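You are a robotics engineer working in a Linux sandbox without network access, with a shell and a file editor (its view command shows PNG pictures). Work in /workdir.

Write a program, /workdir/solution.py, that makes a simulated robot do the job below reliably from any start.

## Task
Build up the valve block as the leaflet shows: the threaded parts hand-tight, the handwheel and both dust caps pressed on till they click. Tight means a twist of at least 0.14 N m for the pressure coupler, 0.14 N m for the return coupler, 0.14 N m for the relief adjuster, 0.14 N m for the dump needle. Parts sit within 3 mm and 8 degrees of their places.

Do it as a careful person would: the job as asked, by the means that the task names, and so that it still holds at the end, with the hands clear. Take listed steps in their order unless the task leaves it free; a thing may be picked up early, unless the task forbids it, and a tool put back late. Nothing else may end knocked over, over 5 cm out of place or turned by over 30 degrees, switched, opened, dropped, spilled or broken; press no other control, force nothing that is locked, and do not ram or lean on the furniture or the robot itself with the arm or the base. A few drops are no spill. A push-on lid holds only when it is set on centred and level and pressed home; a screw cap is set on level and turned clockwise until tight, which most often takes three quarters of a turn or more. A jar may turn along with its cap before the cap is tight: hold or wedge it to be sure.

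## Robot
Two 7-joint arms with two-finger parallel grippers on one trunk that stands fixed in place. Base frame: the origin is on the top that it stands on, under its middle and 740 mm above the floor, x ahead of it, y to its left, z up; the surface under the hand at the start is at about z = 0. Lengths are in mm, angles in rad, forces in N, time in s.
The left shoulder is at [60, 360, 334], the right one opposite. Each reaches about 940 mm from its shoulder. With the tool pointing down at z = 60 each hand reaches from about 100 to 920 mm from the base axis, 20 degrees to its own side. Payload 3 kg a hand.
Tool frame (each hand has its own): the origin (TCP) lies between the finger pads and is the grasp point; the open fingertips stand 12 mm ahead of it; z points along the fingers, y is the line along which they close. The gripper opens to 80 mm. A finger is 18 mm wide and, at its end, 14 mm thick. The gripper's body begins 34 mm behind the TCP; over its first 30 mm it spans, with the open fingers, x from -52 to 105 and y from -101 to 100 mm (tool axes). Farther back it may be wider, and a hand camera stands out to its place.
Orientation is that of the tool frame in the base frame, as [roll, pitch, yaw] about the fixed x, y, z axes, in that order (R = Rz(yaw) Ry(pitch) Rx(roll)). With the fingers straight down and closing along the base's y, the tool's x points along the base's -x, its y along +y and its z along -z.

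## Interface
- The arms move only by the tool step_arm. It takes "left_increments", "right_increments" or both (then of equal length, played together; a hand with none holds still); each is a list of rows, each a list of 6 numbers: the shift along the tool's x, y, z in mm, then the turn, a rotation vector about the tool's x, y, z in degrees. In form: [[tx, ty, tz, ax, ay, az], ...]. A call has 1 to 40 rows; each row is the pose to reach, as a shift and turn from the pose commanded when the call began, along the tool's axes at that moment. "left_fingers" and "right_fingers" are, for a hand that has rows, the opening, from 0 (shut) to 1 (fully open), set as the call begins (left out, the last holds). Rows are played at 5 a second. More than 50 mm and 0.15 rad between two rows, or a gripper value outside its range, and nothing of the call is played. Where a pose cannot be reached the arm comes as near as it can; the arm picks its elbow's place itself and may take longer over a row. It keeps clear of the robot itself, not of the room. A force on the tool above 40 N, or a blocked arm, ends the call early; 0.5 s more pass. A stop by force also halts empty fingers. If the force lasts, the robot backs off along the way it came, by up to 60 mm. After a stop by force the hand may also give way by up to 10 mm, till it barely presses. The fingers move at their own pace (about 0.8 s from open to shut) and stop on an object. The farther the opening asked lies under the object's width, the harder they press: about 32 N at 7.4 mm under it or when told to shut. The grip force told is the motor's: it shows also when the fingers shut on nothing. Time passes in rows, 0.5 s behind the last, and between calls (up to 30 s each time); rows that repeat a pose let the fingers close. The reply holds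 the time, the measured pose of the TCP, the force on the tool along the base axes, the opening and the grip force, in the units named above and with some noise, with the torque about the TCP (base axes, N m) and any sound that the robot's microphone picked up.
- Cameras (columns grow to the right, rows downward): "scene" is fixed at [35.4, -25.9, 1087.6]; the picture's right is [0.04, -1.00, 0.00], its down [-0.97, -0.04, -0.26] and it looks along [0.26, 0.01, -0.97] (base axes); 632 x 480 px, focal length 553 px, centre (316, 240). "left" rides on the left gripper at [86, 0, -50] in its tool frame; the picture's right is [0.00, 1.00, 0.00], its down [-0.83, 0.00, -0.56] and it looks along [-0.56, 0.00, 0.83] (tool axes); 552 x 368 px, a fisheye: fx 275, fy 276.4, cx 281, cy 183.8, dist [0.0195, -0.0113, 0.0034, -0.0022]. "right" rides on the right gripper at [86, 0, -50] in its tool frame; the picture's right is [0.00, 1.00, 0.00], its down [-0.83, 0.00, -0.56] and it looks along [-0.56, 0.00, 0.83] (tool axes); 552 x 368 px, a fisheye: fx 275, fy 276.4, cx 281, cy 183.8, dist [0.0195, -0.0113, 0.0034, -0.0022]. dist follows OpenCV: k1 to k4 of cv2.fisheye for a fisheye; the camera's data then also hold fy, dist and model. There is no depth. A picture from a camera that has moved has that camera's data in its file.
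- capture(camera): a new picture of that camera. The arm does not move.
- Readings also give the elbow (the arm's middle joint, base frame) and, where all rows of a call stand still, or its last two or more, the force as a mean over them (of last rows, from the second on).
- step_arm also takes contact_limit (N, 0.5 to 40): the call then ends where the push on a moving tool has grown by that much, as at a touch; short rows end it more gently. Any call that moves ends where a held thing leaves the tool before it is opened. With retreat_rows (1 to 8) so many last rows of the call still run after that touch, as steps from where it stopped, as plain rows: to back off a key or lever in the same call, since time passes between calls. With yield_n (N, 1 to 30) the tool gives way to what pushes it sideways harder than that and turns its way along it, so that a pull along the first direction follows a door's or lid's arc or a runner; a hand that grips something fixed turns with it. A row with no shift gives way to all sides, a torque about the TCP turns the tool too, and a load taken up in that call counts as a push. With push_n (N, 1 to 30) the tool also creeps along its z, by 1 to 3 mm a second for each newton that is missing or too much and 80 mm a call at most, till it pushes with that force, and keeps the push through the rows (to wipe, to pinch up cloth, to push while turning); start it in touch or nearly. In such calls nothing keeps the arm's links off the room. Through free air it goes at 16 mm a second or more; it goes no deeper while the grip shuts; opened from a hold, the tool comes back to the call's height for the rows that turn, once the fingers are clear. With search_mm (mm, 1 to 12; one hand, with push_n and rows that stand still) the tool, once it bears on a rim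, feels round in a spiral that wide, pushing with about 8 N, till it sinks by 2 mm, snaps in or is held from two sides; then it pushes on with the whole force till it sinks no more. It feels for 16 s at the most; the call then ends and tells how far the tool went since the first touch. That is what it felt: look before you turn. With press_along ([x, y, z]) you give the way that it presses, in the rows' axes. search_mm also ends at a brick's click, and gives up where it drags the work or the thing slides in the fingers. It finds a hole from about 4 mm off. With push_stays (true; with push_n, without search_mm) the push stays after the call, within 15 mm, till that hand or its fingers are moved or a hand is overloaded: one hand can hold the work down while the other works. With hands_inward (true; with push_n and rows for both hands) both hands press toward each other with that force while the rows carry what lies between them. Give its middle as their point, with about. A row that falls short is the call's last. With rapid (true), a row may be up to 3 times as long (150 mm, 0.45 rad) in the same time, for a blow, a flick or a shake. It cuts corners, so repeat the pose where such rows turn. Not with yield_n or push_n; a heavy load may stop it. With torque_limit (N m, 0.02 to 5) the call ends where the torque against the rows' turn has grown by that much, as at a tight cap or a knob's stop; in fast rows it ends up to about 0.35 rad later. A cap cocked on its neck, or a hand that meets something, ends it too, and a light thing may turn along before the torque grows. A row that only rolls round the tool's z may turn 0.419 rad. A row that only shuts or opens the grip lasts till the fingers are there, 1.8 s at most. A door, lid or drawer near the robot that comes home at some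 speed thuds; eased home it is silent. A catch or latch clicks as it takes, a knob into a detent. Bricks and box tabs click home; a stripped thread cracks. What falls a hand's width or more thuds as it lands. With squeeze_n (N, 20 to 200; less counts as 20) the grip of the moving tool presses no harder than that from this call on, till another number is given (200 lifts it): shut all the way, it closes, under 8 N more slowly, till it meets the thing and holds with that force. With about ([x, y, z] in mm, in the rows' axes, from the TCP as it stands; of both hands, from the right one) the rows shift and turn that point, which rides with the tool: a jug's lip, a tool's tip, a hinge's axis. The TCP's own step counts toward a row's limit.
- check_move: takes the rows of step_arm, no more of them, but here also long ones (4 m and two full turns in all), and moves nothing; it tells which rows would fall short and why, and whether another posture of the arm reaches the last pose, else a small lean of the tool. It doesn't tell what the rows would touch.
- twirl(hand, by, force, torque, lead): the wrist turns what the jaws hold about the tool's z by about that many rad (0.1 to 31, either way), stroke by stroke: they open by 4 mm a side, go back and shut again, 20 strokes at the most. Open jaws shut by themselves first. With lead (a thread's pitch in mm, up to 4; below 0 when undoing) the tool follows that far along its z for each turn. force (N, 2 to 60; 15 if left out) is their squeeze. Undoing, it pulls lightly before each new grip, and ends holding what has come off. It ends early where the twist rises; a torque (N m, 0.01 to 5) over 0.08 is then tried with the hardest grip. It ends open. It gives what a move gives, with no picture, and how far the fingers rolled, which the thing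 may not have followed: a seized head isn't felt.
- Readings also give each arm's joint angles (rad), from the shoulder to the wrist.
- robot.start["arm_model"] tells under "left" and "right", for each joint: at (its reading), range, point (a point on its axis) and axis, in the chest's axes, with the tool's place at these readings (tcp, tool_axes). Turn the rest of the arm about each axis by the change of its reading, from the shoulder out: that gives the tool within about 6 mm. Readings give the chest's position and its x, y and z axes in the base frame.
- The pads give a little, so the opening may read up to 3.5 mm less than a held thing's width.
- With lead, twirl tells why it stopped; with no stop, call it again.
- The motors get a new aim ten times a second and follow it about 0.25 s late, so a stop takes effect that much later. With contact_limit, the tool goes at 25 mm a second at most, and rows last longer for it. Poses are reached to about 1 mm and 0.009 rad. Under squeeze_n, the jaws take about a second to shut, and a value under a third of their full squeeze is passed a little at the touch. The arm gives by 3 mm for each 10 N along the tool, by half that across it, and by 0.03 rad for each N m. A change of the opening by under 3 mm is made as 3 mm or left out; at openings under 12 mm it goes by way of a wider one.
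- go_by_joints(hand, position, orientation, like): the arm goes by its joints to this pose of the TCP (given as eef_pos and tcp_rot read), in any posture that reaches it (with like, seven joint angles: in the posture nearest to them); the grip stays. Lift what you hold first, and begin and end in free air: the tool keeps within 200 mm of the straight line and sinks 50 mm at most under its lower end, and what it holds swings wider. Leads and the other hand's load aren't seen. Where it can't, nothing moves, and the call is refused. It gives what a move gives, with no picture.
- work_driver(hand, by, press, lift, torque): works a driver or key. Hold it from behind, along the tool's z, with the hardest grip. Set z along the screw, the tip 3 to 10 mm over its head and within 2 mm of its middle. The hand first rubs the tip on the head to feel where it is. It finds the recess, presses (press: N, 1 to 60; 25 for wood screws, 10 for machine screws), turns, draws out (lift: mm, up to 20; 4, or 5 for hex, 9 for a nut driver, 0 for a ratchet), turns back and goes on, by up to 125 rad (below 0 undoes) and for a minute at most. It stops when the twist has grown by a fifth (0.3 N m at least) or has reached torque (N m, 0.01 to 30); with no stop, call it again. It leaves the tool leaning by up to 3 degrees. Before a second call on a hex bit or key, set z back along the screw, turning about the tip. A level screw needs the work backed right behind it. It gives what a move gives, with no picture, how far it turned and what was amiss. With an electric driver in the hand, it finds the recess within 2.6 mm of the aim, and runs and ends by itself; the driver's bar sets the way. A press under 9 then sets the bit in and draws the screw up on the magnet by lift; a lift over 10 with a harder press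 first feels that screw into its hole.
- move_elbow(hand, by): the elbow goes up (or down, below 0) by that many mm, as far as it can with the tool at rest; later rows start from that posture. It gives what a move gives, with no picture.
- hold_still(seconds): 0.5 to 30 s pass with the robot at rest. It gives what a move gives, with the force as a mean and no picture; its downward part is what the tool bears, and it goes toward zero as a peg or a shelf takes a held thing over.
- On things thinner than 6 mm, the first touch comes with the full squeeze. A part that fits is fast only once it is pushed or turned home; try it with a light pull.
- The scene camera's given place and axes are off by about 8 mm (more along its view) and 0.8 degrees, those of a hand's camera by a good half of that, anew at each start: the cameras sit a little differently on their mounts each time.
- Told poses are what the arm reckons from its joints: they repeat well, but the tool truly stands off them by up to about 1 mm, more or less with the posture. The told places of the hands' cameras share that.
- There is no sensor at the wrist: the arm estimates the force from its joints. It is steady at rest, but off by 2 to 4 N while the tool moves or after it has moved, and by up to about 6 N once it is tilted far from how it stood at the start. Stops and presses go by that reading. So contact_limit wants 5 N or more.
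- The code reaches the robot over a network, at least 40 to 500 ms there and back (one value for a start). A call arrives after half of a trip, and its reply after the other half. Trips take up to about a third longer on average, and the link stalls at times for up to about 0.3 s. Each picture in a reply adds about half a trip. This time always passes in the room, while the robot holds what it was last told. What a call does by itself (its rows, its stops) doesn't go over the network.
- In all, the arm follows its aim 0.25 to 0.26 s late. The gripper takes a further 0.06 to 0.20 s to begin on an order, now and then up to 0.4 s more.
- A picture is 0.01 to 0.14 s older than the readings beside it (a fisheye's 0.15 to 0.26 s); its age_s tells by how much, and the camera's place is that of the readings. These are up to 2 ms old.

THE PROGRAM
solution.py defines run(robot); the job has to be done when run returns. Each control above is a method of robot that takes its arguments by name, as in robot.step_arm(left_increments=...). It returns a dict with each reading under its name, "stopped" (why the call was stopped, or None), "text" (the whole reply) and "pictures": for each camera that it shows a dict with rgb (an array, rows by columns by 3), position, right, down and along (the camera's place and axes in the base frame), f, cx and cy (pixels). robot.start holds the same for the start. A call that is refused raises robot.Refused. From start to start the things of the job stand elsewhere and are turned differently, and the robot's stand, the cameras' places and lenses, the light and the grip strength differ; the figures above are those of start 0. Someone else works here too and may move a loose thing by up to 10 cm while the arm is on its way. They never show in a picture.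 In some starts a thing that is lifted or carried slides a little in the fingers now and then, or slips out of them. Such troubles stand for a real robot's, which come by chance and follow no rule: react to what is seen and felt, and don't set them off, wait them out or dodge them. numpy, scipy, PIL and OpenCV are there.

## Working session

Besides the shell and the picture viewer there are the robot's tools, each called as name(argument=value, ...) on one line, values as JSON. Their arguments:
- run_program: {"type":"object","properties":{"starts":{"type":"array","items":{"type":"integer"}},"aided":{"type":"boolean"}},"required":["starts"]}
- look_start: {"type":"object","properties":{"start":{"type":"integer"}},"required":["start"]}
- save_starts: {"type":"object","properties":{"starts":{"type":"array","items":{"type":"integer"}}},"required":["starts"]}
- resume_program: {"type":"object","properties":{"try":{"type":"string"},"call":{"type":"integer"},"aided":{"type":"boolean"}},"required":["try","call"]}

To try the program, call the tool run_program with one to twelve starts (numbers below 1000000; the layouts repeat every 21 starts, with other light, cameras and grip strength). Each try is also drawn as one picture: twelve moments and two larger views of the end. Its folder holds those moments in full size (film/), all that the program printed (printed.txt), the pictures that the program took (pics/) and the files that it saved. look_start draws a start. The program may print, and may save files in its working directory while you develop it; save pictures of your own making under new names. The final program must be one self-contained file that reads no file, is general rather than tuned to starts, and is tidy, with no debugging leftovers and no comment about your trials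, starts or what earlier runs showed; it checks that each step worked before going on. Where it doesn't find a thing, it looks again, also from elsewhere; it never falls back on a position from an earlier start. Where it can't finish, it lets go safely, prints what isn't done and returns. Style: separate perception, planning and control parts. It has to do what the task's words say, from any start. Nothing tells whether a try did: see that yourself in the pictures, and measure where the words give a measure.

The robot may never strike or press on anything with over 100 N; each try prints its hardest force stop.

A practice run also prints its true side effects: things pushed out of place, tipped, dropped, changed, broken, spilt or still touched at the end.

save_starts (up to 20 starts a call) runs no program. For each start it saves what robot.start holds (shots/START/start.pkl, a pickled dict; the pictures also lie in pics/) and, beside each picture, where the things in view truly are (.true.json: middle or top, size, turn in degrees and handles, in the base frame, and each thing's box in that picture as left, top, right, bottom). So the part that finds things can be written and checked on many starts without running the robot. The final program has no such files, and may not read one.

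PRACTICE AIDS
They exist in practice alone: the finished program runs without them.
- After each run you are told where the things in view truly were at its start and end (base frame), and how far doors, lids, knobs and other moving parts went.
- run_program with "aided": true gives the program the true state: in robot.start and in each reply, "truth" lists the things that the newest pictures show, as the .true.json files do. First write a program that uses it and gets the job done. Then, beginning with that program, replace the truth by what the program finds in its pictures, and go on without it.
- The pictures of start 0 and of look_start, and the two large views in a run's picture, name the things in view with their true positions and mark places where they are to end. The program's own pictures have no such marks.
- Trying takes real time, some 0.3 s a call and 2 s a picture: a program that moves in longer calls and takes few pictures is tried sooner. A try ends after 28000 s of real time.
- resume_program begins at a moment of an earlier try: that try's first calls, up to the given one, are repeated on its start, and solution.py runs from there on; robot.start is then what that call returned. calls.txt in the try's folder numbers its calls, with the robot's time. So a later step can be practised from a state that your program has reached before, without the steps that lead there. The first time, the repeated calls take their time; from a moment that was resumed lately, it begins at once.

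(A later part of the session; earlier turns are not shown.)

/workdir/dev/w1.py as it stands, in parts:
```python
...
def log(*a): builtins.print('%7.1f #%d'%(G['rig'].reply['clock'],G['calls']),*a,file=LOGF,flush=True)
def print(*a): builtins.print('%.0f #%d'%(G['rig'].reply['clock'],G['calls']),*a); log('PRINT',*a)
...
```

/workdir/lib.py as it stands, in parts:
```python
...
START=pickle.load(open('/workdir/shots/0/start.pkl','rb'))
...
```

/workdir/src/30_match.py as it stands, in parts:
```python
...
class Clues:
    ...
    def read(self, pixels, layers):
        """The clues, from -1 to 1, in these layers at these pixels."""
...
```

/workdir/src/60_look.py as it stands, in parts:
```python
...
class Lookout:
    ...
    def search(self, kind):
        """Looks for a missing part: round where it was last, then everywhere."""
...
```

run_program(starts=[58,53,57,60,46,43,45,47], aided=true)

```text
start 58: the program ran to its end; ended at 1758 s after 875 calls; force stops 0; side effects: none; picture: runs/025_start58/film.png
truly, at the start (base frame, mm): check poppet middle [401.0, 44.0, 21.0], turned -133.0 degrees; check spring middle [432.0, 193.0, 16.0], turned 18.0 degrees; check poppet middle [196.0, 42.0, 21.0], turned 179.0 degrees; check spring middle [180.0, -42.0, 16.0], turned 124.0 degrees; relief poppet middle [407.0, -35.0, 21.0], turned 46.0 degrees; relief spring middle [322.0, -188.0, 26.0], turned -51.0 degrees; pressure coupler middle [153.0, -159.0, 33.0], turned -153.0 degrees; return coupler middle [313.0, -495.0, 28.0], turned 32.0 degrees; relief adjuster middle [415.0, -359.0, 19.0], turned -70.0 degrees; dump needle middle [174.0, -271.0, 28.0], turned 19.0 degrees; pressure dust cap middle [184.0, -352.0, 9.0], turned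 31.0 degrees; return dust cap middle [200.0, -435.0, 12.0], turned 16.0 degrees; dump handwheel middle [292.0, 403.0, 9.0], turned 57.0 degrees; leaflet middle [552.0, -82.0, 133.0], turned -92.0 degrees; poppet board middle [290.0, 155.0, 10.0], turned -90.0 degrees; coupler board middle [290.0, -315.0, 12.0], turned -90.0 degrees
truly, at the end (base frame, mm): pressure coupler middle [318.0, -44.0, 83.0], turned -121.0 degrees; return coupler middle [318.0, -116.0, 78.0], turned 105.0 degrees; relief adjuster middle [262.0, -44.0, 69.0], turned -7.0 degrees; dump needle middle [262.0, -116.0, 70.0], turned 47.0 degrees; pressure dust cap middle [318.0, -44.0, 117.0], turned 86.0 degrees; return dust cap middle [318.0, -116.0, 101.0], turned 59.0 degrees; dump handwheel middle [262.0, -116.0, 95.0], turned 12.0 degrees
1758 #872 The valve block is built up.
1758 #872 cpu 110 mem 316

start 53: the program ran to its end; ended at 2081 s after 848 calls; force stops 0; side effects: none; picture: runs/025_start53/film.png
truly, at the start (base frame, mm): check poppet middle [247.0, 387.0, 21.0], turned 168.0 degrees; check spring middle [264.0, 126.0, 26.0], turned 0.0 degrees; check poppet middle [355.0, 67.0, 31.0], turned -93.0 degrees; check spring middle [185.0, 198.0, 16.0], turned -150.0 degrees; relief poppet middle [66.0, 115.0, 21.0], turned 14.0 degrees; relief spring middle [176.0, 242.0, 16.0], turned 133.0 degrees; pressure coupler middle [193.0, -80.0, 33.0], turned -134.0 degrees; return coupler middle [400.0, 50.0, 28.0], turned -10.0 degrees; relief adjuster middle [179.0, 33.0, 19.0], turned 121.0 degrees; dump needle middle [243.0, -348.0, 28.0], turned -163.0 degrees; pressure dust cap middle [57.0, -85.0, 9.0], turned -168.0 degrees; return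 dust cap middle [376.0, -424.0, 12.0], turned 57.0 degrees; dump handwheel middle [393.0, 289.0, 9.0], turned -57.0 degrees; leaflet middle [565.0, 71.0, 133.0], turned -89.0 degrees; poppet board middle [290.0, 255.0, 10.0], turned -90.0 degrees
truly, at the end (base frame, mm): pressure coupler middle [318.0, 56.0, 83.0], turned -147.0 degrees; return coupler middle [318.0, -16.0, 78.0], turned -25.0 degrees; relief adjuster middle [262.0, 56.0, 69.0], turned 139.0 degrees; dump needle middle [262.0, -16.0, 70.0], turned 178.0 degrees; pressure dust cap middle [318.0, 56.0, 119.0], turned -136.0 degrees; return dust cap middle [318.0, -16.0, 101.0], turned 131.0 degrees; dump handwheel middle [262.0, -16.0, 95.0], turned -72.0 degrees
2081 #830 The valve block is built up.
2081 #830 cpu 85 mem 286

start 57: the program ran to its end; ended at 2337 s after 1083 calls; force stops 0; side effects: none; picture: runs/025_start57/film.png
truly, at the start (base frame, mm): check poppet middle [383.0, 13.0, 21.0], turned 19.0 degrees; check spring middle [403.0, -60.0, 16.0], turned -22.0 degrees; check poppet middle [405.0, -170.0, 21.0], turned -167.0 degrees; check spring middle [319.0, -66.0, 26.0], turned -99.0 degrees; relief poppet middle [414.0, -21.0, 21.0], turned 172.0 degrees; relief spring middle [426.0, 108.0, 16.0], turned -106.0 degrees; pressure coupler middle [256.0, -545.0, 33.0], turned 91.0 degrees; return coupler middle [150.0, -190.0, 13.0], turned -71.0 degrees; relief adjuster middle [408.0, -290.0, 19.0], turned 52.0 degrees; dump needle middle [202.0, -608.0, 28.0], turned 111.0 degrees; pressure dust cap middle [174.0, -281.0, 9.0], turned -47.0 degrees; return dust cap middle [396.0, -376.0, 12.0], turned -167.0 degrees; dump handwheel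 middle [381.0, 198.0, 9.0], turned -65.0 degrees; leaflet middle [586.0, -145.0, 133.0], turned -102.0 degrees; coupler board middle [290.0, -415.0, 12.0], turned -90.0 degrees; poppet board middle [290.0, 55.0, 10.0], turned -90.0 degrees
truly, at the end (base frame, mm): pressure coupler middle [318.0, -144.0, 83.0], turned 168.0 degrees; return coupler middle [318.0, -216.0, 78.0], turned 164.0 degrees; relief adjuster middle [262.0, -144.0, 69.0], turned 53.0 degrees; dump needle middle [262.0, -216.0, 70.0], turned -159.0 degrees; pressure dust cap middle [318.0, -144.0, 119.0], turned -30.0 degrees; return dust cap middle [318.0, -216.0, 100.0], turned -170.0 degrees; dump handwheel middle [262.0, -216.0, 95.0], turned -110.0 degrees
416 #257 relief poppet at RELIEF: the part slipped out of the fingers
465 #292 relief poppet at RELIEF: the part slipped out of the fingers
617 #410 check spring at T: the part slipped out of the fingers
2059 #942 pressure dust cap at P: the hand did not get all the way down to the pressure dust cap
2337 #1050 The valve block is built up.
2337 #1050 cpu 374 mem 283

start 60: the program ran to its end; ended at 1888 s after 843 calls; force stops 1, the hardest at 40 N; side effects: none; picture: runs/025_start60/film.png
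truly, at the start (base frame, mm): check poppet middle [298.0, 436.0, 21.0], turned 163.0 degrees; check spring middle [132.0, 214.0, 16.0], turned 106.0 degrees; check poppet middle [356.0, 21.0, 31.0], turned -169.0 degrees; check spring middle [144.0, -33.0, 16.0], turned 115.0 degrees; relief poppet middle [175.0, 154.0, 21.0], turned -68.0 degrees; relief spring middle [348.0, 131.0, 26.0], turned -157.0 degrees; pressure coupler middle [419.0, -153.0, 33.0], turned 159.0 degrees; return coupler middle [330.0, -377.0, 28.0], turned 155.0 degrees; relief adjuster middle [207.0, -369.0, 19.0], turned -155.0 degrees; dump needle middle [259.0, -423.0, 28.0], turned -65.0 degrees; pressure dust cap middle [124.0, -187.0, 9.0], turned -89.0 degrees; return dust cap middle [425.0, -84.0, 12.0], turned 8.0 degrees; dump handwheel middle [390.0, 293.0, 9.0], turned -150.0 degrees; leaflet middle [597.0, 74.0, 133.0], turned -81.0 degrees; poppet board middle [290.0, 255.0, 10.0], turned -90.0 degrees
truly, at the end (base frame, mm): pressure coupler middle [318.0, 56.0, 83.0], turned -153.0 degrees; return coupler middle [318.0, -16.0, 78.0], turned 122.0 degrees; relief adjuster middle [262.0, 56.0, 69.0], turned 155.0 degrees; dump needle middle [262.0, -16.0, 70.0], turned 138.0 degrees; pressure dust cap middle [318.0, 56.0, 119.0], turned -44.0 degrees; return dust cap middle [318.0, -16.0, 101.0], turned 8.0 degrees; dump handwheel middle [262.0, -16.0, 95.0], turned -165.0 degrees
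1888 #826 The valve block is built up.
1888 #826 cpu 104 mem 354

start 46: the program ran to its end; ended at 1333 s after 713 calls; force stops 44, the hardest at 59 N; side effects: none; picture: runs/025_start46/film.png
truly, at the start (base frame, mm): check poppet middle [383.0, 320.0, 21.0], turned -33.0 degrees; check spring middle [99.0, -42.0, 16.0], turned -5.0 degrees; check poppet middle [175.0, -181.0, 21.0], turned 128.0 degrees; check spring middle [457.0, 175.0, 16.0], turned -87.0 degrees; relief poppet middle [93.0, -201.0, 21.0], turned 135.0 degrees; relief spring middle [268.0, 343.0, 16.0], turned -54.0 degrees; pressure coupler middle [415.0, 3.0, 33.0], turned -125.0 degrees; return coupler middle [309.0, -193.0, 38.0], turned -174.0 degrees; relief adjuster middle [250.0, -184.0, 29.0], turned 99.0 degrees; dump needle middle [343.0, -478.0, 28.0], turned 75.0 degrees; pressure dust cap middle [412.0, -60.0, 9.0], turned 68.0 degrees; return dust cap middle [240.0, -440.0, 12.0], turned -65.0 degrees; dump handwheel middle [94.0, 61.0, 9.0], turned 66.0 degrees; leaflet middle [583.0, -138.0, 133.0], turned -84.0 degrees; coupler board middle [290.0, -315.0, 12.0], turned -90.0 degrees; poppet board middle [290.0, 155.0, 10.0], turned -90.0 degrees
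truly, at the end (base frame, mm): pressure coupler middle [318.0, -44.0, 83.0], turned -138.0 degrees; return coupler middle [318.0, -116.0, 78.0], turned -158.0 degrees; relief adjuster middle [262.0, -44.0, 69.0], turned 147.0 degrees; dump needle middle [262.0, -116.0, 76.0], turned 127.0 degrees; pressure dust cap middle [412.0, -60.0, 9.0], turned 68.0 degrees; return dust cap middle [240.0, -440.0, 12.0], turned -65.0 degrees; dump handwheel middle [94.0, 61.0, 9.0], turned 66.0 degrees; coupler board middle [290.0, -315.0, 12.0], turned -90.0 degrees; poppet board middle [290.0, 155.0, 10.0], turned -90.0 degrees; leaflet middle [583.0, -138.0, 133.0], turned -84.0 degrees
1273 #698 dump needle at DUMP: found no way for the hand to its work
1306 #700 dump needle at DUMP: stopped (right hand): the force on the tool passed its limit at 40 N (the readings are from after the stop); the commanded pose is now the measured one
1310 #702 dump needle at DUMP: stopped (right hand): the force on the tool passed its limit at 40 N (the readings are from after the stop); the commanded pose is now the measured one
1314 #704 dump needle at DUMP: stopped (right hand): the force on the tool passed its limit at 40 N (the readings are from after the stop); the commanded pose is now the measured one
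1318 #706 dump needle at DUMP: stopped (right hand): the force on the tool passed its limit at 42 N (the readings are from after the stop); the commanded pose is now the measured one
1322 #708 dump needle at DUMP: stopped (right hand): the force on the tool passed its limit at 42 N (the readings are from after the stop); the commanded pose is now the measured one
1326 #710 dump needle at DUMP: stopped (right hand): the force on the tool passed its limit at 40 N (the readings are from after the stop); the commanded pose is now the measured one
1331 #712 dump needle at DUMP: stopped (right hand): the force on the tool passed its limit at 42 N (the readings are from after the stop); the commanded pose is now the measured one
1331 #712 Stopped: gave up on the dump needle at DUMP.
1333 #713 Not done: dump needle at DUMP, dump handwheel at DUMP, pressure dust cap at P, return dust cap at T.
1333 #713 cpu 127 mem 320

start 43: the program ran to its end; ended at 1775 s after 954 calls; force stops 0; side effects: none; picture: runs/025_start43/film.png
truly, at the start (base frame, mm): check poppet middle [128.0, 115.0, 21.0], turned -166.0 degrees; check spring middle [264.0, 50.0, 26.0], turned 174.0 degrees; check poppet middle [361.0, -67.0, 31.0], turned -152.0 degrees; check spring middle [423.0, 80.0, 16.0], turned 175.0 degrees; relief poppet middle [107.0, -31.0, 21.0], turned -39.0 degrees; relief spring middle [195.0, 88.0, 8.0], turned -108.0 degrees; pressure coupler middle [158.0, 24.0, 33.0], turned 179.0 degrees; return coupler middle [400.0, -24.0, 28.0], turned 177.0 degrees; relief adjuster middle [324.0, -448.0, 19.0], turned 131.0 degrees; dump needle middle [510.0, -371.0, 28.0], turned 92.0 degrees; pressure dust cap middle [75.0, -95.0, 9.0], turned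 168.0 degrees; return dust cap middle [176.0, -231.0, 12.0], turned 59.0 degrees; dump handwheel middle [445.0, 297.0, 9.0], turned 76.0 degrees; leaflet middle [580.0, -86.0, 133.0], turned -96.0 degrees; poppet board middle [290.0, 205.0, 10.0], turned -90.0 degrees
truly, at the end (base frame, mm): pressure coupler middle [318.0, 6.0, 83.0], turned 149.0 degrees; return coupler middle [318.0, -66.0, 78.0], turned 60.0 degrees; relief adjuster middle [262.0, 6.0, 69.0], turned -93.0 degrees; dump needle middle [262.0, -66.0, 70.0], turned 166.0 degrees; pressure dust cap middle [318.0, 6.0, 119.0], turned -132.0 degrees; return dust cap middle [318.0, -66.0, 100.0], turned 74.0 degrees; dump handwheel middle [262.0, -66.0, 95.0], turned 32.0 degrees
793 #500 return coupler at T: the part slipped out of the fingers
1775 #944 The valve block is built up.
1775 #944 cpu 96 mem 285

start 45: the program ran to its end; ended at 2596 s after 1105 calls; force stops 0; side effects: none; picture: runs/025_start45/film.png
truly, at the start (base frame, mm): check poppet middle [284.0, 235.0, 21.0], turned 29.0 degrees; check spring middle [294.0, 183.0, 16.0], turned 27.0 degrees; check poppet middle [335.0, 217.0, 21.0], turned 87.0 degrees; check spring middle [131.0, 2.0, 16.0], turned -128.0 degrees; relief poppet middle [234.0, 233.0, 21.0], turned 120.0 degrees; relief spring middle [184.0, 37.0, 16.0], turned 58.0 degrees; pressure coupler middle [150.0, -224.0, 33.0], turned -22.0 degrees; return coupler middle [192.0, -439.0, 28.0], turned 120.0 degrees; relief adjuster middle [158.0, -101.0, 19.0], turned -24.0 degrees; dump needle middle [189.0, -540.0, 28.0], turned -138.0 degrees; pressure dust cap middle [245.0, -594.0, 9.0], turned 62.0 degrees; return dust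 cap middle [418.0, -401.0, 12.0], turned 145.0 degrees; dump handwheel middle [418.0, 40.0, 9.0], turned -44.0 degrees; leaflet middle [584.0, -285.0, 133.0], turned -91.0 degrees; coupler board middle [290.0, -415.0, 12.0], turned -90.0 degrees; poppet board middle [290.0, 55.0, 10.0], turned -90.0 degrees
truly, at the end (base frame, mm): pressure coupler middle [318.0, -144.0, 83.0], turned -4.0 degrees; return coupler middle [318.0, -216.0, 78.0], turned 166.0 degrees; relief adjuster middle [262.0, -144.0, 69.0], turned -8.0 degrees; dump needle middle [262.0, -216.0, 70.0], turned -76.0 degrees; pressure dust cap middle [318.0, -144.0, 119.0], turned 169.0 degrees; return dust cap middle [318.0, -216.0, 100.0], turned 43.0 degrees; dump handwheel middle [262.0, -216.0, 95.0], turned -74.0 degrees
780 #388 check spring at T: the part slipped out of the fingers
1784 #767 dump needle at DUMP: the dump needle is no longer where it was
1841 #798 dump needle at DUMP: the dump needle is no longer where it was
2596 #1096 The valve block is built up.
2596 #1096 cpu 114 mem 301

start 47: the program ran to its end; ended at 1983 s after 971 calls; force stops 0; side effects: none; picture: runs/025_start47/film.png
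truly, at the start (base frame, mm): check poppet middle [416.0, 322.0, 21.0], turned -71.0 degrees; check spring middle [226.0, 599.0, 16.0], turned -149.0 degrees; check poppet middle [398.0, 250.0, 21.0], turned 13.0 degrees; check spring middle [425.0, 477.0, 16.0], turned 29.0 degrees; relief poppet middle [310.0, 642.0, 21.0], turned 139.0 degrees; relief spring middle [198.0, 366.0, 16.0], turned 137.0 degrees; pressure coupler middle [254.0, 121.0, 43.0], turned -164.0 degrees; return coupler middle [325.0, -217.0, 28.0], turned 42.0 degrees; relief adjuster middle [391.0, -191.0, 19.0], turned -66.0 degrees; dump needle middle [126.0, -173.0, 28.0], turned 139.0 degrees; pressure dust cap middle [109.0, 173.0, 9.0], turned 4.0 degrees; return dust cap middle [437.0, 16.0, 12.0], turned 136.0 degrees; dump handwheel middle [231.0, 663.0, 9.0], turned 148.0 degrees; leaflet middle [593.0, 297.0, 133.0], turned -88.0 degrees; coupler board middle [290.0, -15.0, 12.0], turned -90.0 degrees
truly, at the end (base frame, mm): pressure coupler middle [318.0, 256.0, 83.0], turned -177.0 degrees; return coupler middle [318.0, 184.0, 78.0], turned 30.0 degrees; relief adjuster middle [262.0, 256.0, 69.0], turned -83.0 degrees; dump needle middle [262.0, 184.0, 70.0], turned 32.0 degrees; pressure dust cap middle [318.0, 256.0, 117.0], turned -27.0 degrees; return dust cap middle [318.0, 184.0, 100.0], turned 165.0 degrees; dump handwheel middle [262.0, 184.0, 95.0], turned 28.0 degrees
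649 #389 relief spring at RELIEF: the relief spring is no longer where it was
736 #433 relief spring at RELIEF: the relief spring is no longer where it was
1038 #580 return coupler at T: the part slipped out of the fingers
1982 #971 The valve block is built up.
1982 #971 cpu 118 mem 321
```

```bash
cd /workdir && ls runs/025_start46 | head; n=$(grep -n "===== dump needle" runs/025_start46/log.txt | head -1 | cut -d: -f1); sed -n "$n,+50p" runs/025_start46/log.txt | cut -c1-330
```

```text
calls.txt
film
film.png
log.txt
meta.pkl
pics
printed.txt
solution.py
 1130.5 #589 ===== dump needle at DUMP
 1144.4 #597 inspect dump needle c[ 342.9 -478.6   28. ] tilt0.0 m0.48 s1243 ERR[-0.1 -0.6  0. ] ttilt0
 1144.4 #597 plan ('right', 'pitch 11>11', 'w24.0 o43.6 cost 2.0 1.9 tot 5.1', 'to', [262.0, -116.0, 77.0]) cpu 58
 1151.7 #601     step_arm right [ 349.5 -486.2   85. ] yaw130 w 43.7 F [-0.5, 0.4, 0.4] M [0.06, 0.14, -0.08]   
 1152.8 #603 confirm dump needle c[ 342.9 -478.6   28. ] tilt0.0 m0.47 s1816 ERR[-0.3 -0.5 -0.1] ttilt0
 1153.8 #604     step_arm right [ 349.9 -486.4   80.2] yaw130 w 43.7 F [0.4, -0.1, 0.8] M [0.2, 0.21, 0.01]   
 1154.7 #605     step_arm right [ 348.1 -483.8   72.8] yaw130 w 43.7 F [1.3, -0.2, 1.1] M [0.13, 0.2, 0.11]   
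 1157.1 #606     step_arm right [ 342.2 -478.2   28.9] yaw131 w 43.7 F [0.1, -0.1, 0.8] M [-0.03, 0.14, -0.01]   
 1157.1 #606 LOWERED short -1.2 miss [ 0.5 -0.3  1.2]
 1158.3 #607     step_arm right [ 342.5 -478.9   29.7] yaw130 w 27.2 F [0.2, -0.6, 0.9] M [0.13, 0.17, -0.03]   
 1160.4 #608     step_arm right [ 352.9 -490.3  108.3] yaw130 w 27.2 F [0.7, 0.3, -1.2] M [0.11, 0.2, 0.04]   
 1160.4 #608 insert
 1165.9 #611     step_arm right [ 262.1 -117.   107.8] yaw-154 w 27.2 F [0.4, 0.5, 0.7] M [0.17, 0.2, 0.0]   
 1166.9 #613 HELD right dump needle c[ 262.2 -116.9  106.1] tilt0.1 m0.00 s0 ERR[-0.4  0.   0.8] ttilt0 pitch 11 drift [-0.1  0.1  0. ] yaw -154
 1167.8 #614     step_arm right [ 262.  -116.9  103. ] yaw-154 w 27.2 F [0.6, 0.1, 1.4] M [0.3, 0.04, 0.09]   
 1168.6 #615     step_arm right [ 262.2 -115.3   96.2] yaw-154 w 27.2 F [0.0, -1.0, 0.7] M [0.28, 0.09, 0.01]   
 1171.9 #616     step_arm right [ 261.9 -116.2   78.4] yaw-154 w 27.2 F [-0.9, 0.2, 2.2] M [0.22, 0.02, 0.04]  stopped in row 13 (right hand): contact 
 1171.9 #616 LOWERED short 1.4 miss [ 0.5 -0.  -1.4]
 1173.1 #617     step_arm right [ 262.  -116.2   78.3] yaw-154 w 41.3 F [-0.3, 0.0, 2.0] M [0.24, 0.01, 0.05]   
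 1175.7 #618     step_arm right [ 262.2 -116.5  171.6] yaw-154 w 41.3 F [1.9, -0.6, -1.4] M [0.22, 0.27, -0.07]   
 1175.7 #618 ===== dump needle at DUMP
 1175.7 #618 screw
 1179.9 #621     step_arm right [ 262.1 -116.2   82.6] yaw-130 w 38.2 F [0.3, -0.1, 1.5] M [0.17, 0.13, 0.04]   
 1186.6 #622     twirl right [ 262.1 -116.1   82.4] yaw170 w 40.5 F [0.1, 0.2, 0.6] M [0.16, 0.19, -0.03] {'fingers rolled': 1.047, 'strokes': 1}  
 1187.8 #623     step_arm right [ 262.3 -116.4   81.9] yaw-130 w 40.5 F [0.6, 0.6, 0.6] M [0.08, 0.09, -0.08]   
 1190.3 #624     twirl right [ 262.3 -115.9   82.2] yaw-130 w 23.8 F [-1.9, -3.1, 4.8] M [0.21, -0.02, 0.03] {'fingers rolled': 0.0, 'strokes': 0} the force on the tool passed its limit at 40 N (the readings are from after the stop); the commanded pose is now the mea 
 1191.6 #625     step_arm right [ 262.2 -115.9   82.3] yaw-130 w 23.7 F [-1.9, -1.8, 12.9] M [0.09, 0.58, -0.17]   
 1192.9 #626     twirl right [ 262.3 -115.9   82.3] yaw-130 w 23.7 F [-4.0, -1.3, 6.8] M [-0.13, -0.23, 0.07] {'fingers rolled': 0.0, 'strokes': 0} the force on the tool passed its limit at 40 N (the readings are from after the stop); the commanded pose is now the mea 
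 1193.7 #627     step_arm right [ 262.3 -115.9   82.3] yaw-130 w 23.7 F [0.1, 1.0, 0.4] M [0.01, -0.1, 0.01]   
 1195.0 #628     twirl right [ 262.3 -115.9   82.3] yaw-130 w 23.7 F [-4.7, -0.8, 11.7] M [-0.03, 0.16, 0.01] {'fingers rolled': 0.0, 'strokes': 0} the force on the tool passed its limit at 40 N (the readings are from after the stop); the commanded pose is now the mea 
 1195.7 #629     step_arm right [ 262.2 -115.9   82.3] yaw-130 w 23.7 F [-0.5, 0.1, 5.3] M [0.05, 0.41, 0.05]   
 1197.1 #630     twirl right [ 262.3 -115.9   82.4] yaw-130 w 23.7 F [0.0, -0.4, 0.0] M [0.2, -0.14, 0.1] {'fingers rolled': 0.0, 'strokes': 0} the force on the tool passed its limit at 50 N (the readings are from after the stop); the commanded pose is now the mea 
 1197.9 #631     step_arm right [ 262.3 -115.9   82.3] yaw-130 w 23.7 F [-3.7, -1.9, 12.9] M [0.13, 0.31, 0.04]   
 1199.1 #632     twirl right [ 262.3 -115.8   82.4] yaw-130 w 23.7 F [1.5, 0.9, 0.5] M [0.0, 0.24, -0.05] {'fingers rolled': 0.0, 'strokes': 0} the force on the tool passed its limit at 41 N (the readings are from after the stop); the commanded pose is now the mea 
 1199.9 #633     step_arm right [ 262.3 -115.8   82.3] yaw-130 w 23.7 F [-3.3, -1.6, 14.0] M [0.12, 0.28, -0.04]   
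 1201.1 #634     twirl right [ 262.3 -115.8   82.3] yaw-130 w 23.7 F [-0.9, -2.2, 2.7] M [0.34, -0.05, -0.09] {'fingers rolled': 0.0, 'strokes': 0} the force on the tool passed its limit at 52 N (the readings are from after the stop); the commanded pose is now the mea 
 1201.9 #635     step_arm right [ 262.3 -115.8   82.3] yaw-130 w 23.7 F [-3.4, -2.0, 13.5] M [0.09, 0.27, -0.08]   
 1203.1 #636     twirl right [ 262.3 -115.8   82.4] yaw-130 w 23.7 F [1.4, 1.2, 0.3] M [0.07, 0.07, 0.02] {'fingers rolled': 0.0, 'strokes': 0} the force on the tool passed its limit at 40 N (the readings are from after the stop); the commanded pose is now the mea 
 1203.9 #637     step_arm right [ 262.4 -115.8   82.3] yaw-130 w 23.7 F [-2.5, -2.4, 10.9] M [0.09, 0.11, 0.06]   
 1205.2 #638     twirl right [ 262.4 -115.8   82.3] yaw-130 w 23.7 F [3.6, 1.3, -4.0] M [0.12, 0.29, -0.15] {'fingers rolled': 0.0, 'strokes': 0} the force on the tool passed its limit at 40 N (the readings are from after the stop); the commanded pose is now the mea 
 1206.0 #639     step_arm right [ 262.4 -115.8   82.3] yaw-130 w 23.7 F [3.2, 0.9, -2.4] M [-0.03, 0.14, 0.03]   
 1207.3 #640     twirl right [ 262.4 -115.7   82.3] yaw-130 w 23.7 F [-4.7, -3.2, 15.7] M [-0.03, 0.06, -0.12] {'fingers rolled': 0.0, 'strokes': 0} the force on the tool passed its limit at 40 N (the readings are from after the stop); the commanded pose is now the mea 
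 1208.1 #641     step_arm right [ 262.4 -115.7   82.2] yaw-130 w 23.7 F [-5.2, -2.4, 16.9] M [-0.08, 0.29, 0.03]   
 1209.3 #642     twirl right [ 262.4 -115.7   82.2] yaw-130 w 23.7 F [-3.2, -1.9, 2.5] M [0.11, -0.03, 0.08] {'fingers rolled': 0.0, 'strokes': 0} the force on the tool passed its limit at 40 N (the readings are from after the stop); the commanded pose is now the mea 
 1210.1 #643     step_arm right [ 262.4 -115.7   82.3] yaw-130 w 23.7 F [1.8, -0.4, -1.5] M [0.18, 0.17, -0.05]   
 1211.4 #644     twirl right [ 262.4 -115.7   82.1] yaw-130 w 23.8 F [0.9, 2.0, -1.8] M [0.04, -0.17, -0.05] {'fingers rolled': 0.0, 'strokes': 0} the force on the tool passed its limit at 40 N (the readings are from after the stop); the commanded pose is now the mea 
 1212.2 #645     step_arm right [ 262.4 -115.7   82.2] yaw-130 w 23.7 F [2.3, 0.8, -3.5] M [0.3, 0.2, -0.12]   
 1213.5 #646     twirl right [ 262.4 -115.8   82.4] yaw-130 w 23.7 F [-3.6, -1.3, 12.3] M [0.06, 0.35, -0.04] {'fingers rolled': 0.0, 'strokes': 0} the force on the tool passed its limit at 40 N (the readings are from after the stop); the commanded pose is now the mea 
 1214.3 #647     step_arm right [ 262.3 -115.8   82.4] yaw-130 w 23.7 F [2.2, 2.0, 1.4] M [0.07, 0.49, -0.02]   
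 1215.7 #648     twirl right [ 262.4 -115.8   82.4] yaw-130 w 23.7 F [0.1, 0.1, 1.7] M [0.08, 0.01, -0.05] {'fingers rolled': 0.0, 'strokes': 0} the force on the tool passed its limit at 44 N (the readings are from after the stop); the commanded pose is now the mea 
 1216.5 #649     step_arm right [ 262.4 -115.8   82.3] yaw-130 w 23.7 F [-3.9, -1.2, 13.9] M [-0.05, 0.22, -0.1]   
```

```bash
cd /workdir && grep -n -B8 -A6 "passed its limit" runs/025_start60/log.txt | cut -c1-300
```

```text
492- 1719.2 #732 LOWERED short -0.0 miss [-0.6  0.2  0. ]
493- 1720.6 #733     step_arm left [261.8 -16.4 103. ] yaw12 w 53.0 F [-1.3, -1.8, 0.8] M [0.36, -0.04, -0.09]   
494- 1722.7 #734     step_arm left [262.5 -16.1 156.5] yaw12 w 53.0 F [-0.1, 0.7, -1.5] M [0.08, -0.05, -0.31]   
495- 1722.7 #734 ===== dump handwheel at DUMP
496- 1722.7 #734 gauge
497- 1726.5 #737     step_arm left [262.6 -16.2 153.2] yaw30 w 0.0 F [-1.3, 0.0, 0.2] M [0.04, -0.2, -0.26]   
498- 1729.8 #738     step_arm left [262.6 -15.8 119. ] yaw30 w 0.0 F [-0.7, -0.8, 0.0] M [0.2, -0.12, -0.17]   
499- 1732.2 #739     step_arm left [262.6 -16.2 117.2] yaw30 w 0.0 F [-0.7, -1.3, -0.2] M [0.18, -0.07, -0.19]  stopped in row 8 (left hand): contact 
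500: 1735.4 #740     step_arm left [263.3 -16.4 115.9] yaw30 w 0.0 F [0.3, -1.4, 0.9] M [0.33, -0.07, -0.08] {'heard': 'snap'} stopped in row 12 (left hand): the force on the tool passed its limit at 40 N (the readings are from after the stop); th 
501- 1737.0 #741     step_arm left [262.2 -16.5 153.1] yaw30 w 0.0 F [0.0, -1.1, 0.1] M [0.15, 0.04, -0.16]   
502- 1738.3 #743 GAUGE dump handwheel at DUMP 86.9 home 86 true ([86.0, 103.0], 0, [-0.2, 0.0])
503- 1738.3 #743 ===== pressure dust cap at P
504- 1744.2 #745     step_arm left [ 146.1 -140.    98.7] yaw-61 w 79.6 F [0.6, 0.4, 1.9] M [0.26, 0.15, -0.04]   
505- 1752.1 #751 inspect pressure dust cap c[ 123.9 -187.6    9. ] tilt0.0 m0.85 s2188 ERR[-0.1 -0.6  0. ] ttilt0
506- 1752.1 #751 plan ('left', 'pitch 0>0', 'w30.4 o51.0 cost 0.0 0.7 tot 3.3', 'to', [318.0, 56.0, 127.0]) cpu 97
```

```bash
cd /workdir && sed -n 20,112p src/10_parts.py; grep -n "#69[0-9]\|#70[0-2]" runs/025_start46/log.txt | cut -c1-260; grep -n "^ *62[1-5]" runs/025_start46/calls.txt | cut -c1-400
```

```text
    @property
    def height(self):
        return self.bands[-1][0]

    @property
    def radius(self):
        return max(radius for _, _, radius in self.sections())

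    @property
    def size(self):
        """How far it reaches from its centre."""
        return np.hypot(self.radius, self.height / 2)

    @property
    def twirl_opening(self):
        return 2.32 * self.radius_at(self.grip - 8) + 10

    def sections(self):
        """Bottom, top and outermost radius of each band."""
        bottoms = [0] + [band[0] for band in self.bands]
        return [(bottom, top, radius / np.cos(np.pi / 6) if index == self.hexagon else radius)
                for index, (bottom, (top, radius, *_)) in enumerate(zip(bottoms, self.bands))]

    def radius_at(self, heights):
        tops, radii = np.array([band[:2] for band in self.bands]).T
        return radii[np.minimum(np.searchsorted(tops, heights), len(tops) - 1)]

    def depth(self, axis):
        """How far it reaches down from its centre when its axis points this way."""
        ends = np.array([section[:2] for section in self.sections()]) - self.height / 2
        return (np.array([[band[1]] for band in self.bands]) * np.hypot(*axis[:2]) - ends * axis[2]).max()

    def resting(self, floor_point, yaw, tilt):
        """Its pose when it rests with its middle over this point, tilted so far towards this yaw."""
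        R = turn("z", yaw) @ turn("y", tilt)
        return Pose(floor_point + self.depth(R[:, 2]) * UP - R[:, 2] * self.height / 2, R)


CHECK_POPPET = Kind("check poppet", "steel", ((2, 5), (12, 7), (42, 3.5)), 36, lean=7)
RELIEF_POPPET = Kind("relief poppet", "brass", ((2, 6), (12, 8.5), (42, 4.5)), 36, lean=8)
CHECK_SPRING = Kind("check spring", "coil", ((32, 6.8),), 26, spots=((4.3, "coil"),) * 2, reversible=True)
RELIEF_SPRING = Kind("relief spring", "red", ((32, 8.3),), 26, spots=((5.3, "red"),) * 2, reversible=True)
PRESSURE_COUPLER = Kind("pressure coupler", "brass", ((9, 10), (24, 13.5), (32, 12), (56, 15), (66, 12, "steel")), 46,
                        spots=((7.5, "black"), (8.5, "black")), hexagon=1)
RETURN_COUPLER = Kind("return coupler", "steel", ((9, 10), (24, 13.5), (37, 12), (56, 9)), 39,
                      spots=((7.5, "black"), (4.8, "black")), hexagon=1, lean=7)
ADJUSTER = Kind("relief adjuster", "black", ((9, 11.5), (38, 16)), 34, spots=((9, "black"), (7.5, "red")))
NEEDLE = Kind("dump needle", "steel", ((7, 2.5), (17, 9), (32, 12), (44, 8), (56, 5)), 35, hexagon=2)
WHEEL = Kind("dump handwheel", "yellow", ((17, 20),), 15, spots=((5.3, "yellow"), (6.8, "black")))
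RED_CAP = Kind("pressure dust cap", "red", ((18, 15.2),), 15, spots=((12.3, "red"), None), hollow=True)
BLUE_CAP = Kind("return dust cap", "blue", ((19, 12.5), (23, 13.3)), 17, spots=((9.5, "blue"), None), hollow=True)

PORTS = {"P": (28, 36, 10.4), "T": (28, -36, 10.4), "RELIEF": (-28, 36, 12), "DUMP": (-28, -36, 9.6)}


@dataclass(frozen=True)
class Step:
    """A part to be fitted: its foot is brought down to `entry`, and ends at the height `home`."""
    kind: Kind
    port: str
    fastening: str
    entry: float
    home: float

    def __str__(self):
        return f"{self.kind.name} at {self.port}"


STEPS = (
    Step(CHECK_POPPET, "P", "none", 38, 30), Step(CHECK_POPPET, "T", "none", 38, 30),
    Step(RELIEF_POPPET, "RELIEF", "none", 38, 30),
    Step(CHECK_SPRING, "P", "none", 48, 42), Step(CHECK_SPRING, "T", "none", 48, 42),
    Step(RELIEF_SPRING, "RELIEF", "none", 48, 42),
    Step(PRESSURE_COUPLER, "P", "screw", 56, 50.5), Step(RETURN_COUPLER, "T", "screw", 56, 50.5),
    Step(ADJUSTER, "RELIEF", "screw", 56, 51), Step(NEEDLE, "DUMP", "screw", 47, 42),
    Step(WHEEL, "DUMP", "press", 88, 86),
    Step(RED_CAP, "P", "press", 112, 108.5), Step(BLUE_CAP, "T", "press", 91.5, 88.5),
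)
KINDS = tuple(dict.fromkeys(step.kind for step in STEPS))
TIGHT = 0.25                                 # N m; safely over the 0.14 that the leaflet asks for
THREAD_PITCH = 1.5
PRESS_FORCE = 30
SEAT_TOLERANCE = 3.0
ATTEMPTS, SEARCHES = 8, 4
PROBES = [np.zeros(3)] + [radius * turn("z", yaw + 25 * radius)[:, 0] for radius in (1.1, 2.2) for yaw in range(0, 720, 144)]


@dataclass(frozen=True, eq=False)
class Fixture:
    """A box that stands on the bench, with holes (x, y, radius) in its top."""
    name: str
    size: tuple                              # half its length, half its width, its height
    corner: float
457: 1262.0 #690     twirl right [ 264.8 -114.5   80.5] yaw-153 w 23.8 F [-0.4, -1.2, -2.3] M [0.08, 0.1, 0.09] {'fingers rolled': 0.384, 'strokes': 3} the arm has no room for the strokes 
458: 1262.8 #691     step_arm right [ 264.2 -113.4   80.1] yaw-130 w 23.8 F [-4.7, -0.7, 8.0] M [0.16, 0.31, 0.01]   
459: 1266.7 #692     twirl right [ 264.3 -113.4   79.6] yaw-132 w 23.8 F [-4.8, -4.5, 11.2] M [0.05, 0.07, -0.06] {'fingers rolled': 0.017, 'strokes': 3} the arm has no room for the strokes 
460: 1267.5 #693     step_arm right [ 264.2 -113.3   79.6] yaw-130 w 23.8 F [-6.5, -6.1, 14.9] M [-0.09, 0.19, 0.01]   
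461: 1268.5 #694     twirl right [ 263.8 -114.    81.1] yaw-130 w 23.8 F [-1.1, -1.0, 0.5] M [0.24, -0.03, 0.1] {'fingers rolled': 0.0, 'strokes': 0} the force on the tool passed its limit at 40 N (the readings are from after the stop); the commanded pose is n
462: 1269.3 #695     step_arm right [ 263.7 -114.    81.1] yaw-130 w 23.8 F [1.4, 2.3, -1.5] M [0.04, 0.11, 0.09]   
463: 1271.1 #696     twirl right [ 264.9 -113.    79. ] yaw-131 w 23.8 F [1.4, 5.4, -1.6] M [-0.02, -0.05, 0.01] {'fingers rolled': 0.0, 'strokes': 0} the force on the tool passed its limit at 40 N (the readings are from after the stop); the commanded pose is 
464: 1271.9 #697     step_arm right [ 264.8 -113.    79. ] yaw-130 w 23.8 F [1.3, 1.3, 0.0] M [0.14, 0.1, 0.1]   
465: 1272.8 #698     step_arm right [ 264.6 -112.9   79.7] yaw-130 w 23.8 F [0.2, 1.1, 0.2] M [0.36, 0.21, -0.08]  stopped in row 2 (right hand): the force on the tool passed its limit at 41 N (the readings are from after the stop); th 
466: 1272.8 #698 gauge
467: 1272.8 #698 BLOCKED right found no clear way for the arm [-0.48, 0.01, 1.34, 2.95, -0.07, 0.21, 0.05] [-2.1, -0.1, 0.0, 1.9, 0.0, 1.3, -0.8]
468: 1272.8 #698 BLOCKED right found no clear way for the arm [-0.48, 0.01, 1.34, 2.95, -0.07, 0.21, 0.05] [-2.1, -0.1, 0.0, 1.9, 0.0, 1.3, -0.8]
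469: 1272.8 #698 BLOCKED right found no clear way for the arm [-0.48, 0.01, 1.34, 2.95, -0.07, 0.21, 0.05] [-2.1, -0.1, 0.0, 1.9, 0.0, 1.3, -0.8]
470: 1272.8 #698 BLOCKED right found no clear way for the arm [-0.48, 0.01, 1.34, 2.95, -0.07, 0.21, 0.05] [-2.1, -0.1, 0.0, 1.9, 0.0, 1.3, -0.8]
471: 1272.8 #698 BLOCKED right found no clear way for the arm [-0.48, 0.01, 1.34, 2.95, -0.07, 0.21, 0.05] [-2.1, -0.1, 0.0, 1.9, 0.0, 1.3, -0.8]
472: 1272.8 #698 BLOCKED right found no clear way for the arm [-0.48, 0.01, 1.34, 2.95, -0.07, 0.21, 0.05] [-2.1, -0.1, 0.0, 1.9, 0.0, 1.3, -0.8]
473: 1272.8 #698 BLOCKED right found no clear way for the arm [-0.48, 0.01, 1.34, 2.95, -0.07, 0.21, 0.05] [-2.1, -0.1, 0.0, 1.9, 0.0, 1.3, -0.8]
474: 1272.8 #698 BLOCKED right found no clear way for the arm [-0.48, 0.01, 1.34, 2.95, -0.07, 0.21, 0.05] [-2.1, -0.1, 0.0, 1.9, 0.0, 1.3, -0.8]
475: 1272.8 #698 PRINT dump needle at DUMP: found no way for the hand to its work
476: 1272.8 #698 ===== dump needle at DUMP
477: 1272.8 #698 screw
478: 1272.8 #698 BLOCKED right found no clear way for the arm [-0.48, 0.01, 1.34, 2.95, -0.07, 0.21, 0.05] [-2.1, -0.1, 0.0, 1.9, 0.0, 1.3, -0.8]
479: 1272.8 #698 BLOCKED right found no clear way for the arm [-0.48, 0.01, 1.34, 2.95, -0.07, 0.21, 0.05] [-2.1, -0.1, 0.0, 1.9, 0.0, 1.3, -0.8]
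480: 1272.8 #698 BLOCKED right found no clear way for the arm [-0.48, 0.01, 1.34, 2.95, -0.07, 0.21, 0.05] [-2.1, -0.1, 0.0, 1.9, 0.0, 1.3, -0.8]
481: 1272.8 #698 BLOCKED right found no clear way for the arm [-0.48, 0.01, 1.34, 2.95, -0.07, 0.21, 0.05] [0.22, -0.44, 0.82, 2.95, 0.6, 0.58, -0.4]
482: 1272.8 #698 BLOCKED right found no clear way for the arm [-0.48, 0.01, 1.34, 2.95, -0.07, 0.21, 0.05] [-2.1, -0.1, 0.0, 1.9, 0.0, 1.3, -0.8]
483: 1272.8 #698 BLOCKED right found no clear way for the arm [-0.48, 0.01, 1.34, 2.95, -0.07, 0.21, 0.05] [-2.1, -0.1, 0.0, 1.9, 0.0, 1.3, -0.8]
484: 1272.8 #698 BLOCKED right found no clear way for the arm [-0.48, 0.01, 1.34, 2.95, -0.07, 0.21, 0.05] [-2.1, -0.1, 0.0, 1.9, 0.0, 1.3, -0.8]
485: 1304.5 #699     go_by_joints right [ 264.7 -112.7   82.5] yaw-128 w 23.7 F [1.7, 2.0, -2.1] M [0.1, 0.01, -0.2]  stopped (right hand): the force on the tool passed its limit at 40 N (the readings are from after the stop); the command 
486: 1305.5 #700     go_by_joints right [ 264.9 -112.4   81.9] yaw-128 w 23.8 F [-0.5, 1.9, -0.2] M [0.22, -0.18, 0.05]  stopped (right hand): the force on the tool passed its limit at 59 N (the readings are from after the stop); the command 
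487: 1305.5 #700 PRINT dump needle at DUMP: stopped (right hand): the force on the tool passed its limit at 40 N (the readings are from after the stop); the commanded pose is now the measured one
488: 1305.5 #700 ===== dump needle at DUMP
489: 1305.5 #700 screw
490: 1308.5 #701     go_by_joints right [ 262.9 -115.4   83.9] yaw-129 w 23.7 F [-0.4, 1.7, 3.6] M [0.15, 0.27, -0.06]  stopped (right hand): the force on the tool passed its limit at 40 N (the readings are from after the stop); the command 
491: 1309.6 #702 PRINT dump needle at DUMP: stopped (right hand): the force on the tool passed its limit at 40 N (the readings are from after the stop); the commanded pose is now the measured one
492: 1309.6 #702 ===== dump needle at DUMP
493: 1309.6 #702 screw
621:621 1179.9 s step_arm
622:622 1186.6 s twirl
623:623 1187.8 s step_arm
624:624 1190.3 s twirl
625:625 1191.6 s step_arm
```

View /workdir/runs/025_start46/film.png

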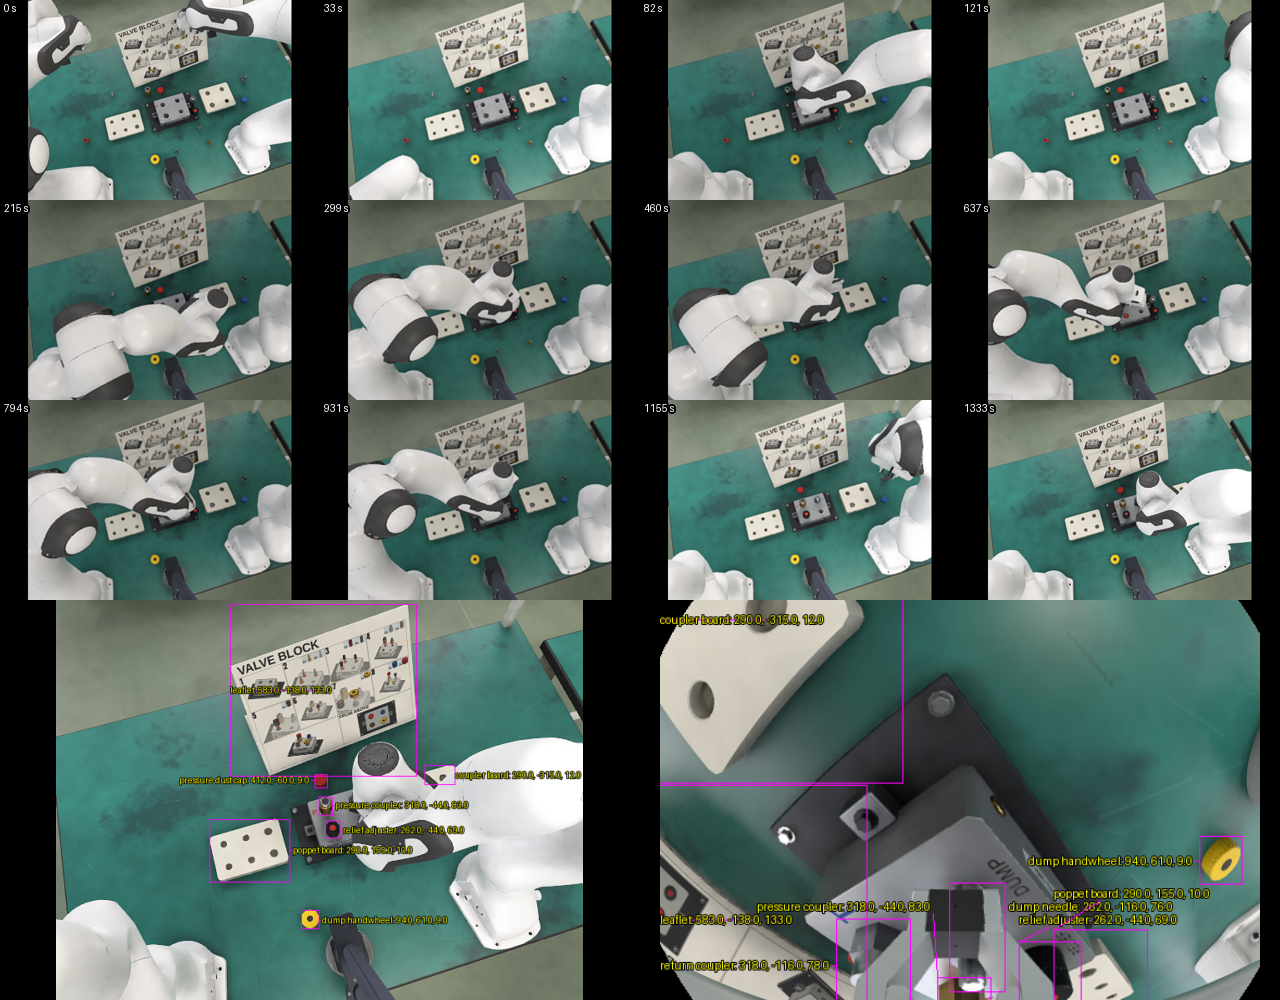

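```bash
cd /workdir && cat runs/02[0-5]*/log.txt | grep " twirl " | sed 's/.*strokes.: \([0-9]*\)}/\1/' | cut -c1-110 | sed 's/[0-9]\.[0-9]*/X/g' | sort | uniq -c | sort -rn | head -20; python - <<'E'
from lib import *
print(START['arm_model']['right']['range'])
import re
for f in sorted(glob.glob('runs/02[025]*/log.txt')):
    L_=open(f).read().split('\n'); out=[]
    for i,l in enumerate(L_):
        if l.endswith(' screw'):
            j=i+1; n=0; F=0
            while j<len(L_) and 'gauge' not in L_[j]:
                if ' twirl ' in L_[j]:
                    n+=1; h=L_[j].split()[3]
                    F=max(F,np.abs(eval(re.search(r'F (\[.*?\])',L_[j]).group(1))).max())
                j+=1
            sh=[re.search(r'short (\S+)',x).group(1) for x in L_[max(0,i-8):i] if 'LOWERED' in x]
            out.append(f"{h[0]}{n}/{sh[-1] if sh else ''}/F{F:.0f}")
    print(f[5:16],out[:5])
E
```

```text
    850 2  
    443 1  
     46 3 the twist at the wrist rose to the torque asked for 
     44 2 the twist at the wrist rose to the torque asked for 
     26 0 the force on the tool passed its limit at 40 N (the readings are from after the stop); the commanded pose is
      5 3  
      3 0 the force on the tool passed its limit at 44 N (the readings are from after the stop); the commanded pose is
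      2 3 the arm has no room for the strokes 
      2 0 the force on the tool passed its limit at 41 N (the readings are from after the stop); the commanded pose is
      1 0 the jaws are shut, and hold nothing 
      1 0 the force on the tool passed its limit at 52 N (the readings are from after the stop); the commanded pose is
      1 0 the force on the tool passed its limit at 50 N (the readings are from after the stop); the commanded pose is
      1 0 the force on the tool passed its limit at 43 N (the readings are from after the stop); the commanded pose is
      1 0 the force on the tool passed its limit at 42 N (the readings are from after the stop); the commanded pose is
[[-2.86234, 2.86234], [-1.72788, 1.72788], [-2.86234, 2.86234], [0.10472, 3.03687], [-2.86234, 2.86234], [-0.57596, 3.12414], [-3.64774, 2.07694]]
020_start1/ ['l12/0.8/F2', 'r13/1.0/F3', 'l1/17.3/F0', 'r12/0.8/F3']
020_start10 ['l12/0.1/F3', 'l12/1.2/F2', 'l12/1.7/F3', 'l24/0.7/F2']
020_start14 ['r12/0.6/F3', 'l13/0.3/F2', 'l13/0.9/F2', 'l25/1.2/F3', 'l25/1.2/F3']
020_start16 ['l12/0.9/F2', 'l13/1.7/F2', 'r13/1.1/F3', 'l24/1.8/F3']
020_start17 ['r12/0.8/F2', 'l13/0.7/F1', 'r12/1.1/F2', 'l24/0.8/F2']
020_start19 ['l12/1.0/F2', 'l13/0.5/F2', 'l12/0.0/F1', 'l24/1.9/F2']
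020_start20 ['r12/0.5/F3', 'r13/1.1/F3', 'r12/0.9/F3', 'r35/1.1/F3']
020_start9/ ['l13/0.8/F2', 'l12/0.2/F2', 'l12/1.3/F2', 'l25/10.3/F2']
022_start12 ['l12/1.9/F2', 'l13/1.0/F3', 'l12/1.3/F2', 'l24/1.7/F4']
022_start13 ['l12/0.8/F2', 'l13/0.4/F2', 'l12/1.1/F2', 'l24/1.7/F2']
022_start16 ['l12/1.3/F2', 'l12/1.8/F3', 'l12/1.2/F2', 'l25/1.6/F2']
022_start2/ ['r12/4.4/F4', 'l12/3.7/F4', 'r12/1.1/F4', 'r24/1.4/F5']
022_start4/ ['l12/0.8/F2']
022_start6/ ['r12/0.6/F2', 'l12/0.7/F2', 'r12/1.8/F3', 'r25/1.8/F3']
022_start7/ ['l12/1.2/F3', 'l13/1.5/F3', 'r12/0.9/F11', 'r24/1.8/F4']
022_start8/ ['r12/1.5/F2', 'r12/2.1/F2', 'r12/0.6/F2', 'r25/2.1/F2']
025_start43 ['r12/0.5/F4', 'r12/2.0/F4', 'r13/4.2/F5', 'r25/2.1/F4']
025_start45 ['l12/0.3/F3', 'l13/5.3/F3', 'l13/0.6/F3', 'l25/4.3/F3']
025_start46 ['l13/1.3/F3', 'l12/1.4/F3', 'l12/0.8/F3', 'r38/1.4/F18', 'r0//F0']
025_start47 ['r13/1.2/F3', 'r13/1.0/F4', 'r13/1.9/F3', 'r24/1.6/F4']
025_start53 ['r13/0.1/F2', 'l13/0.9/F2', 'l12/1.0/F2', 'r24/1.8/F2']
025_start57 ['l12/2.2/F3', 'l13/1.3/F2', 'l12/0.7/F2', 'l24/1.2/F2']
025_start58 ['l12/0.0/F3', 'l12/2.0/F3', 'r12/1.8/F2', 'l24/2.0/F2']
025_start60 ['r13/1.2/F2', 'l12/1.6/F2', 'l13/-0.2/F2', 'r25/1.5/F2']
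```

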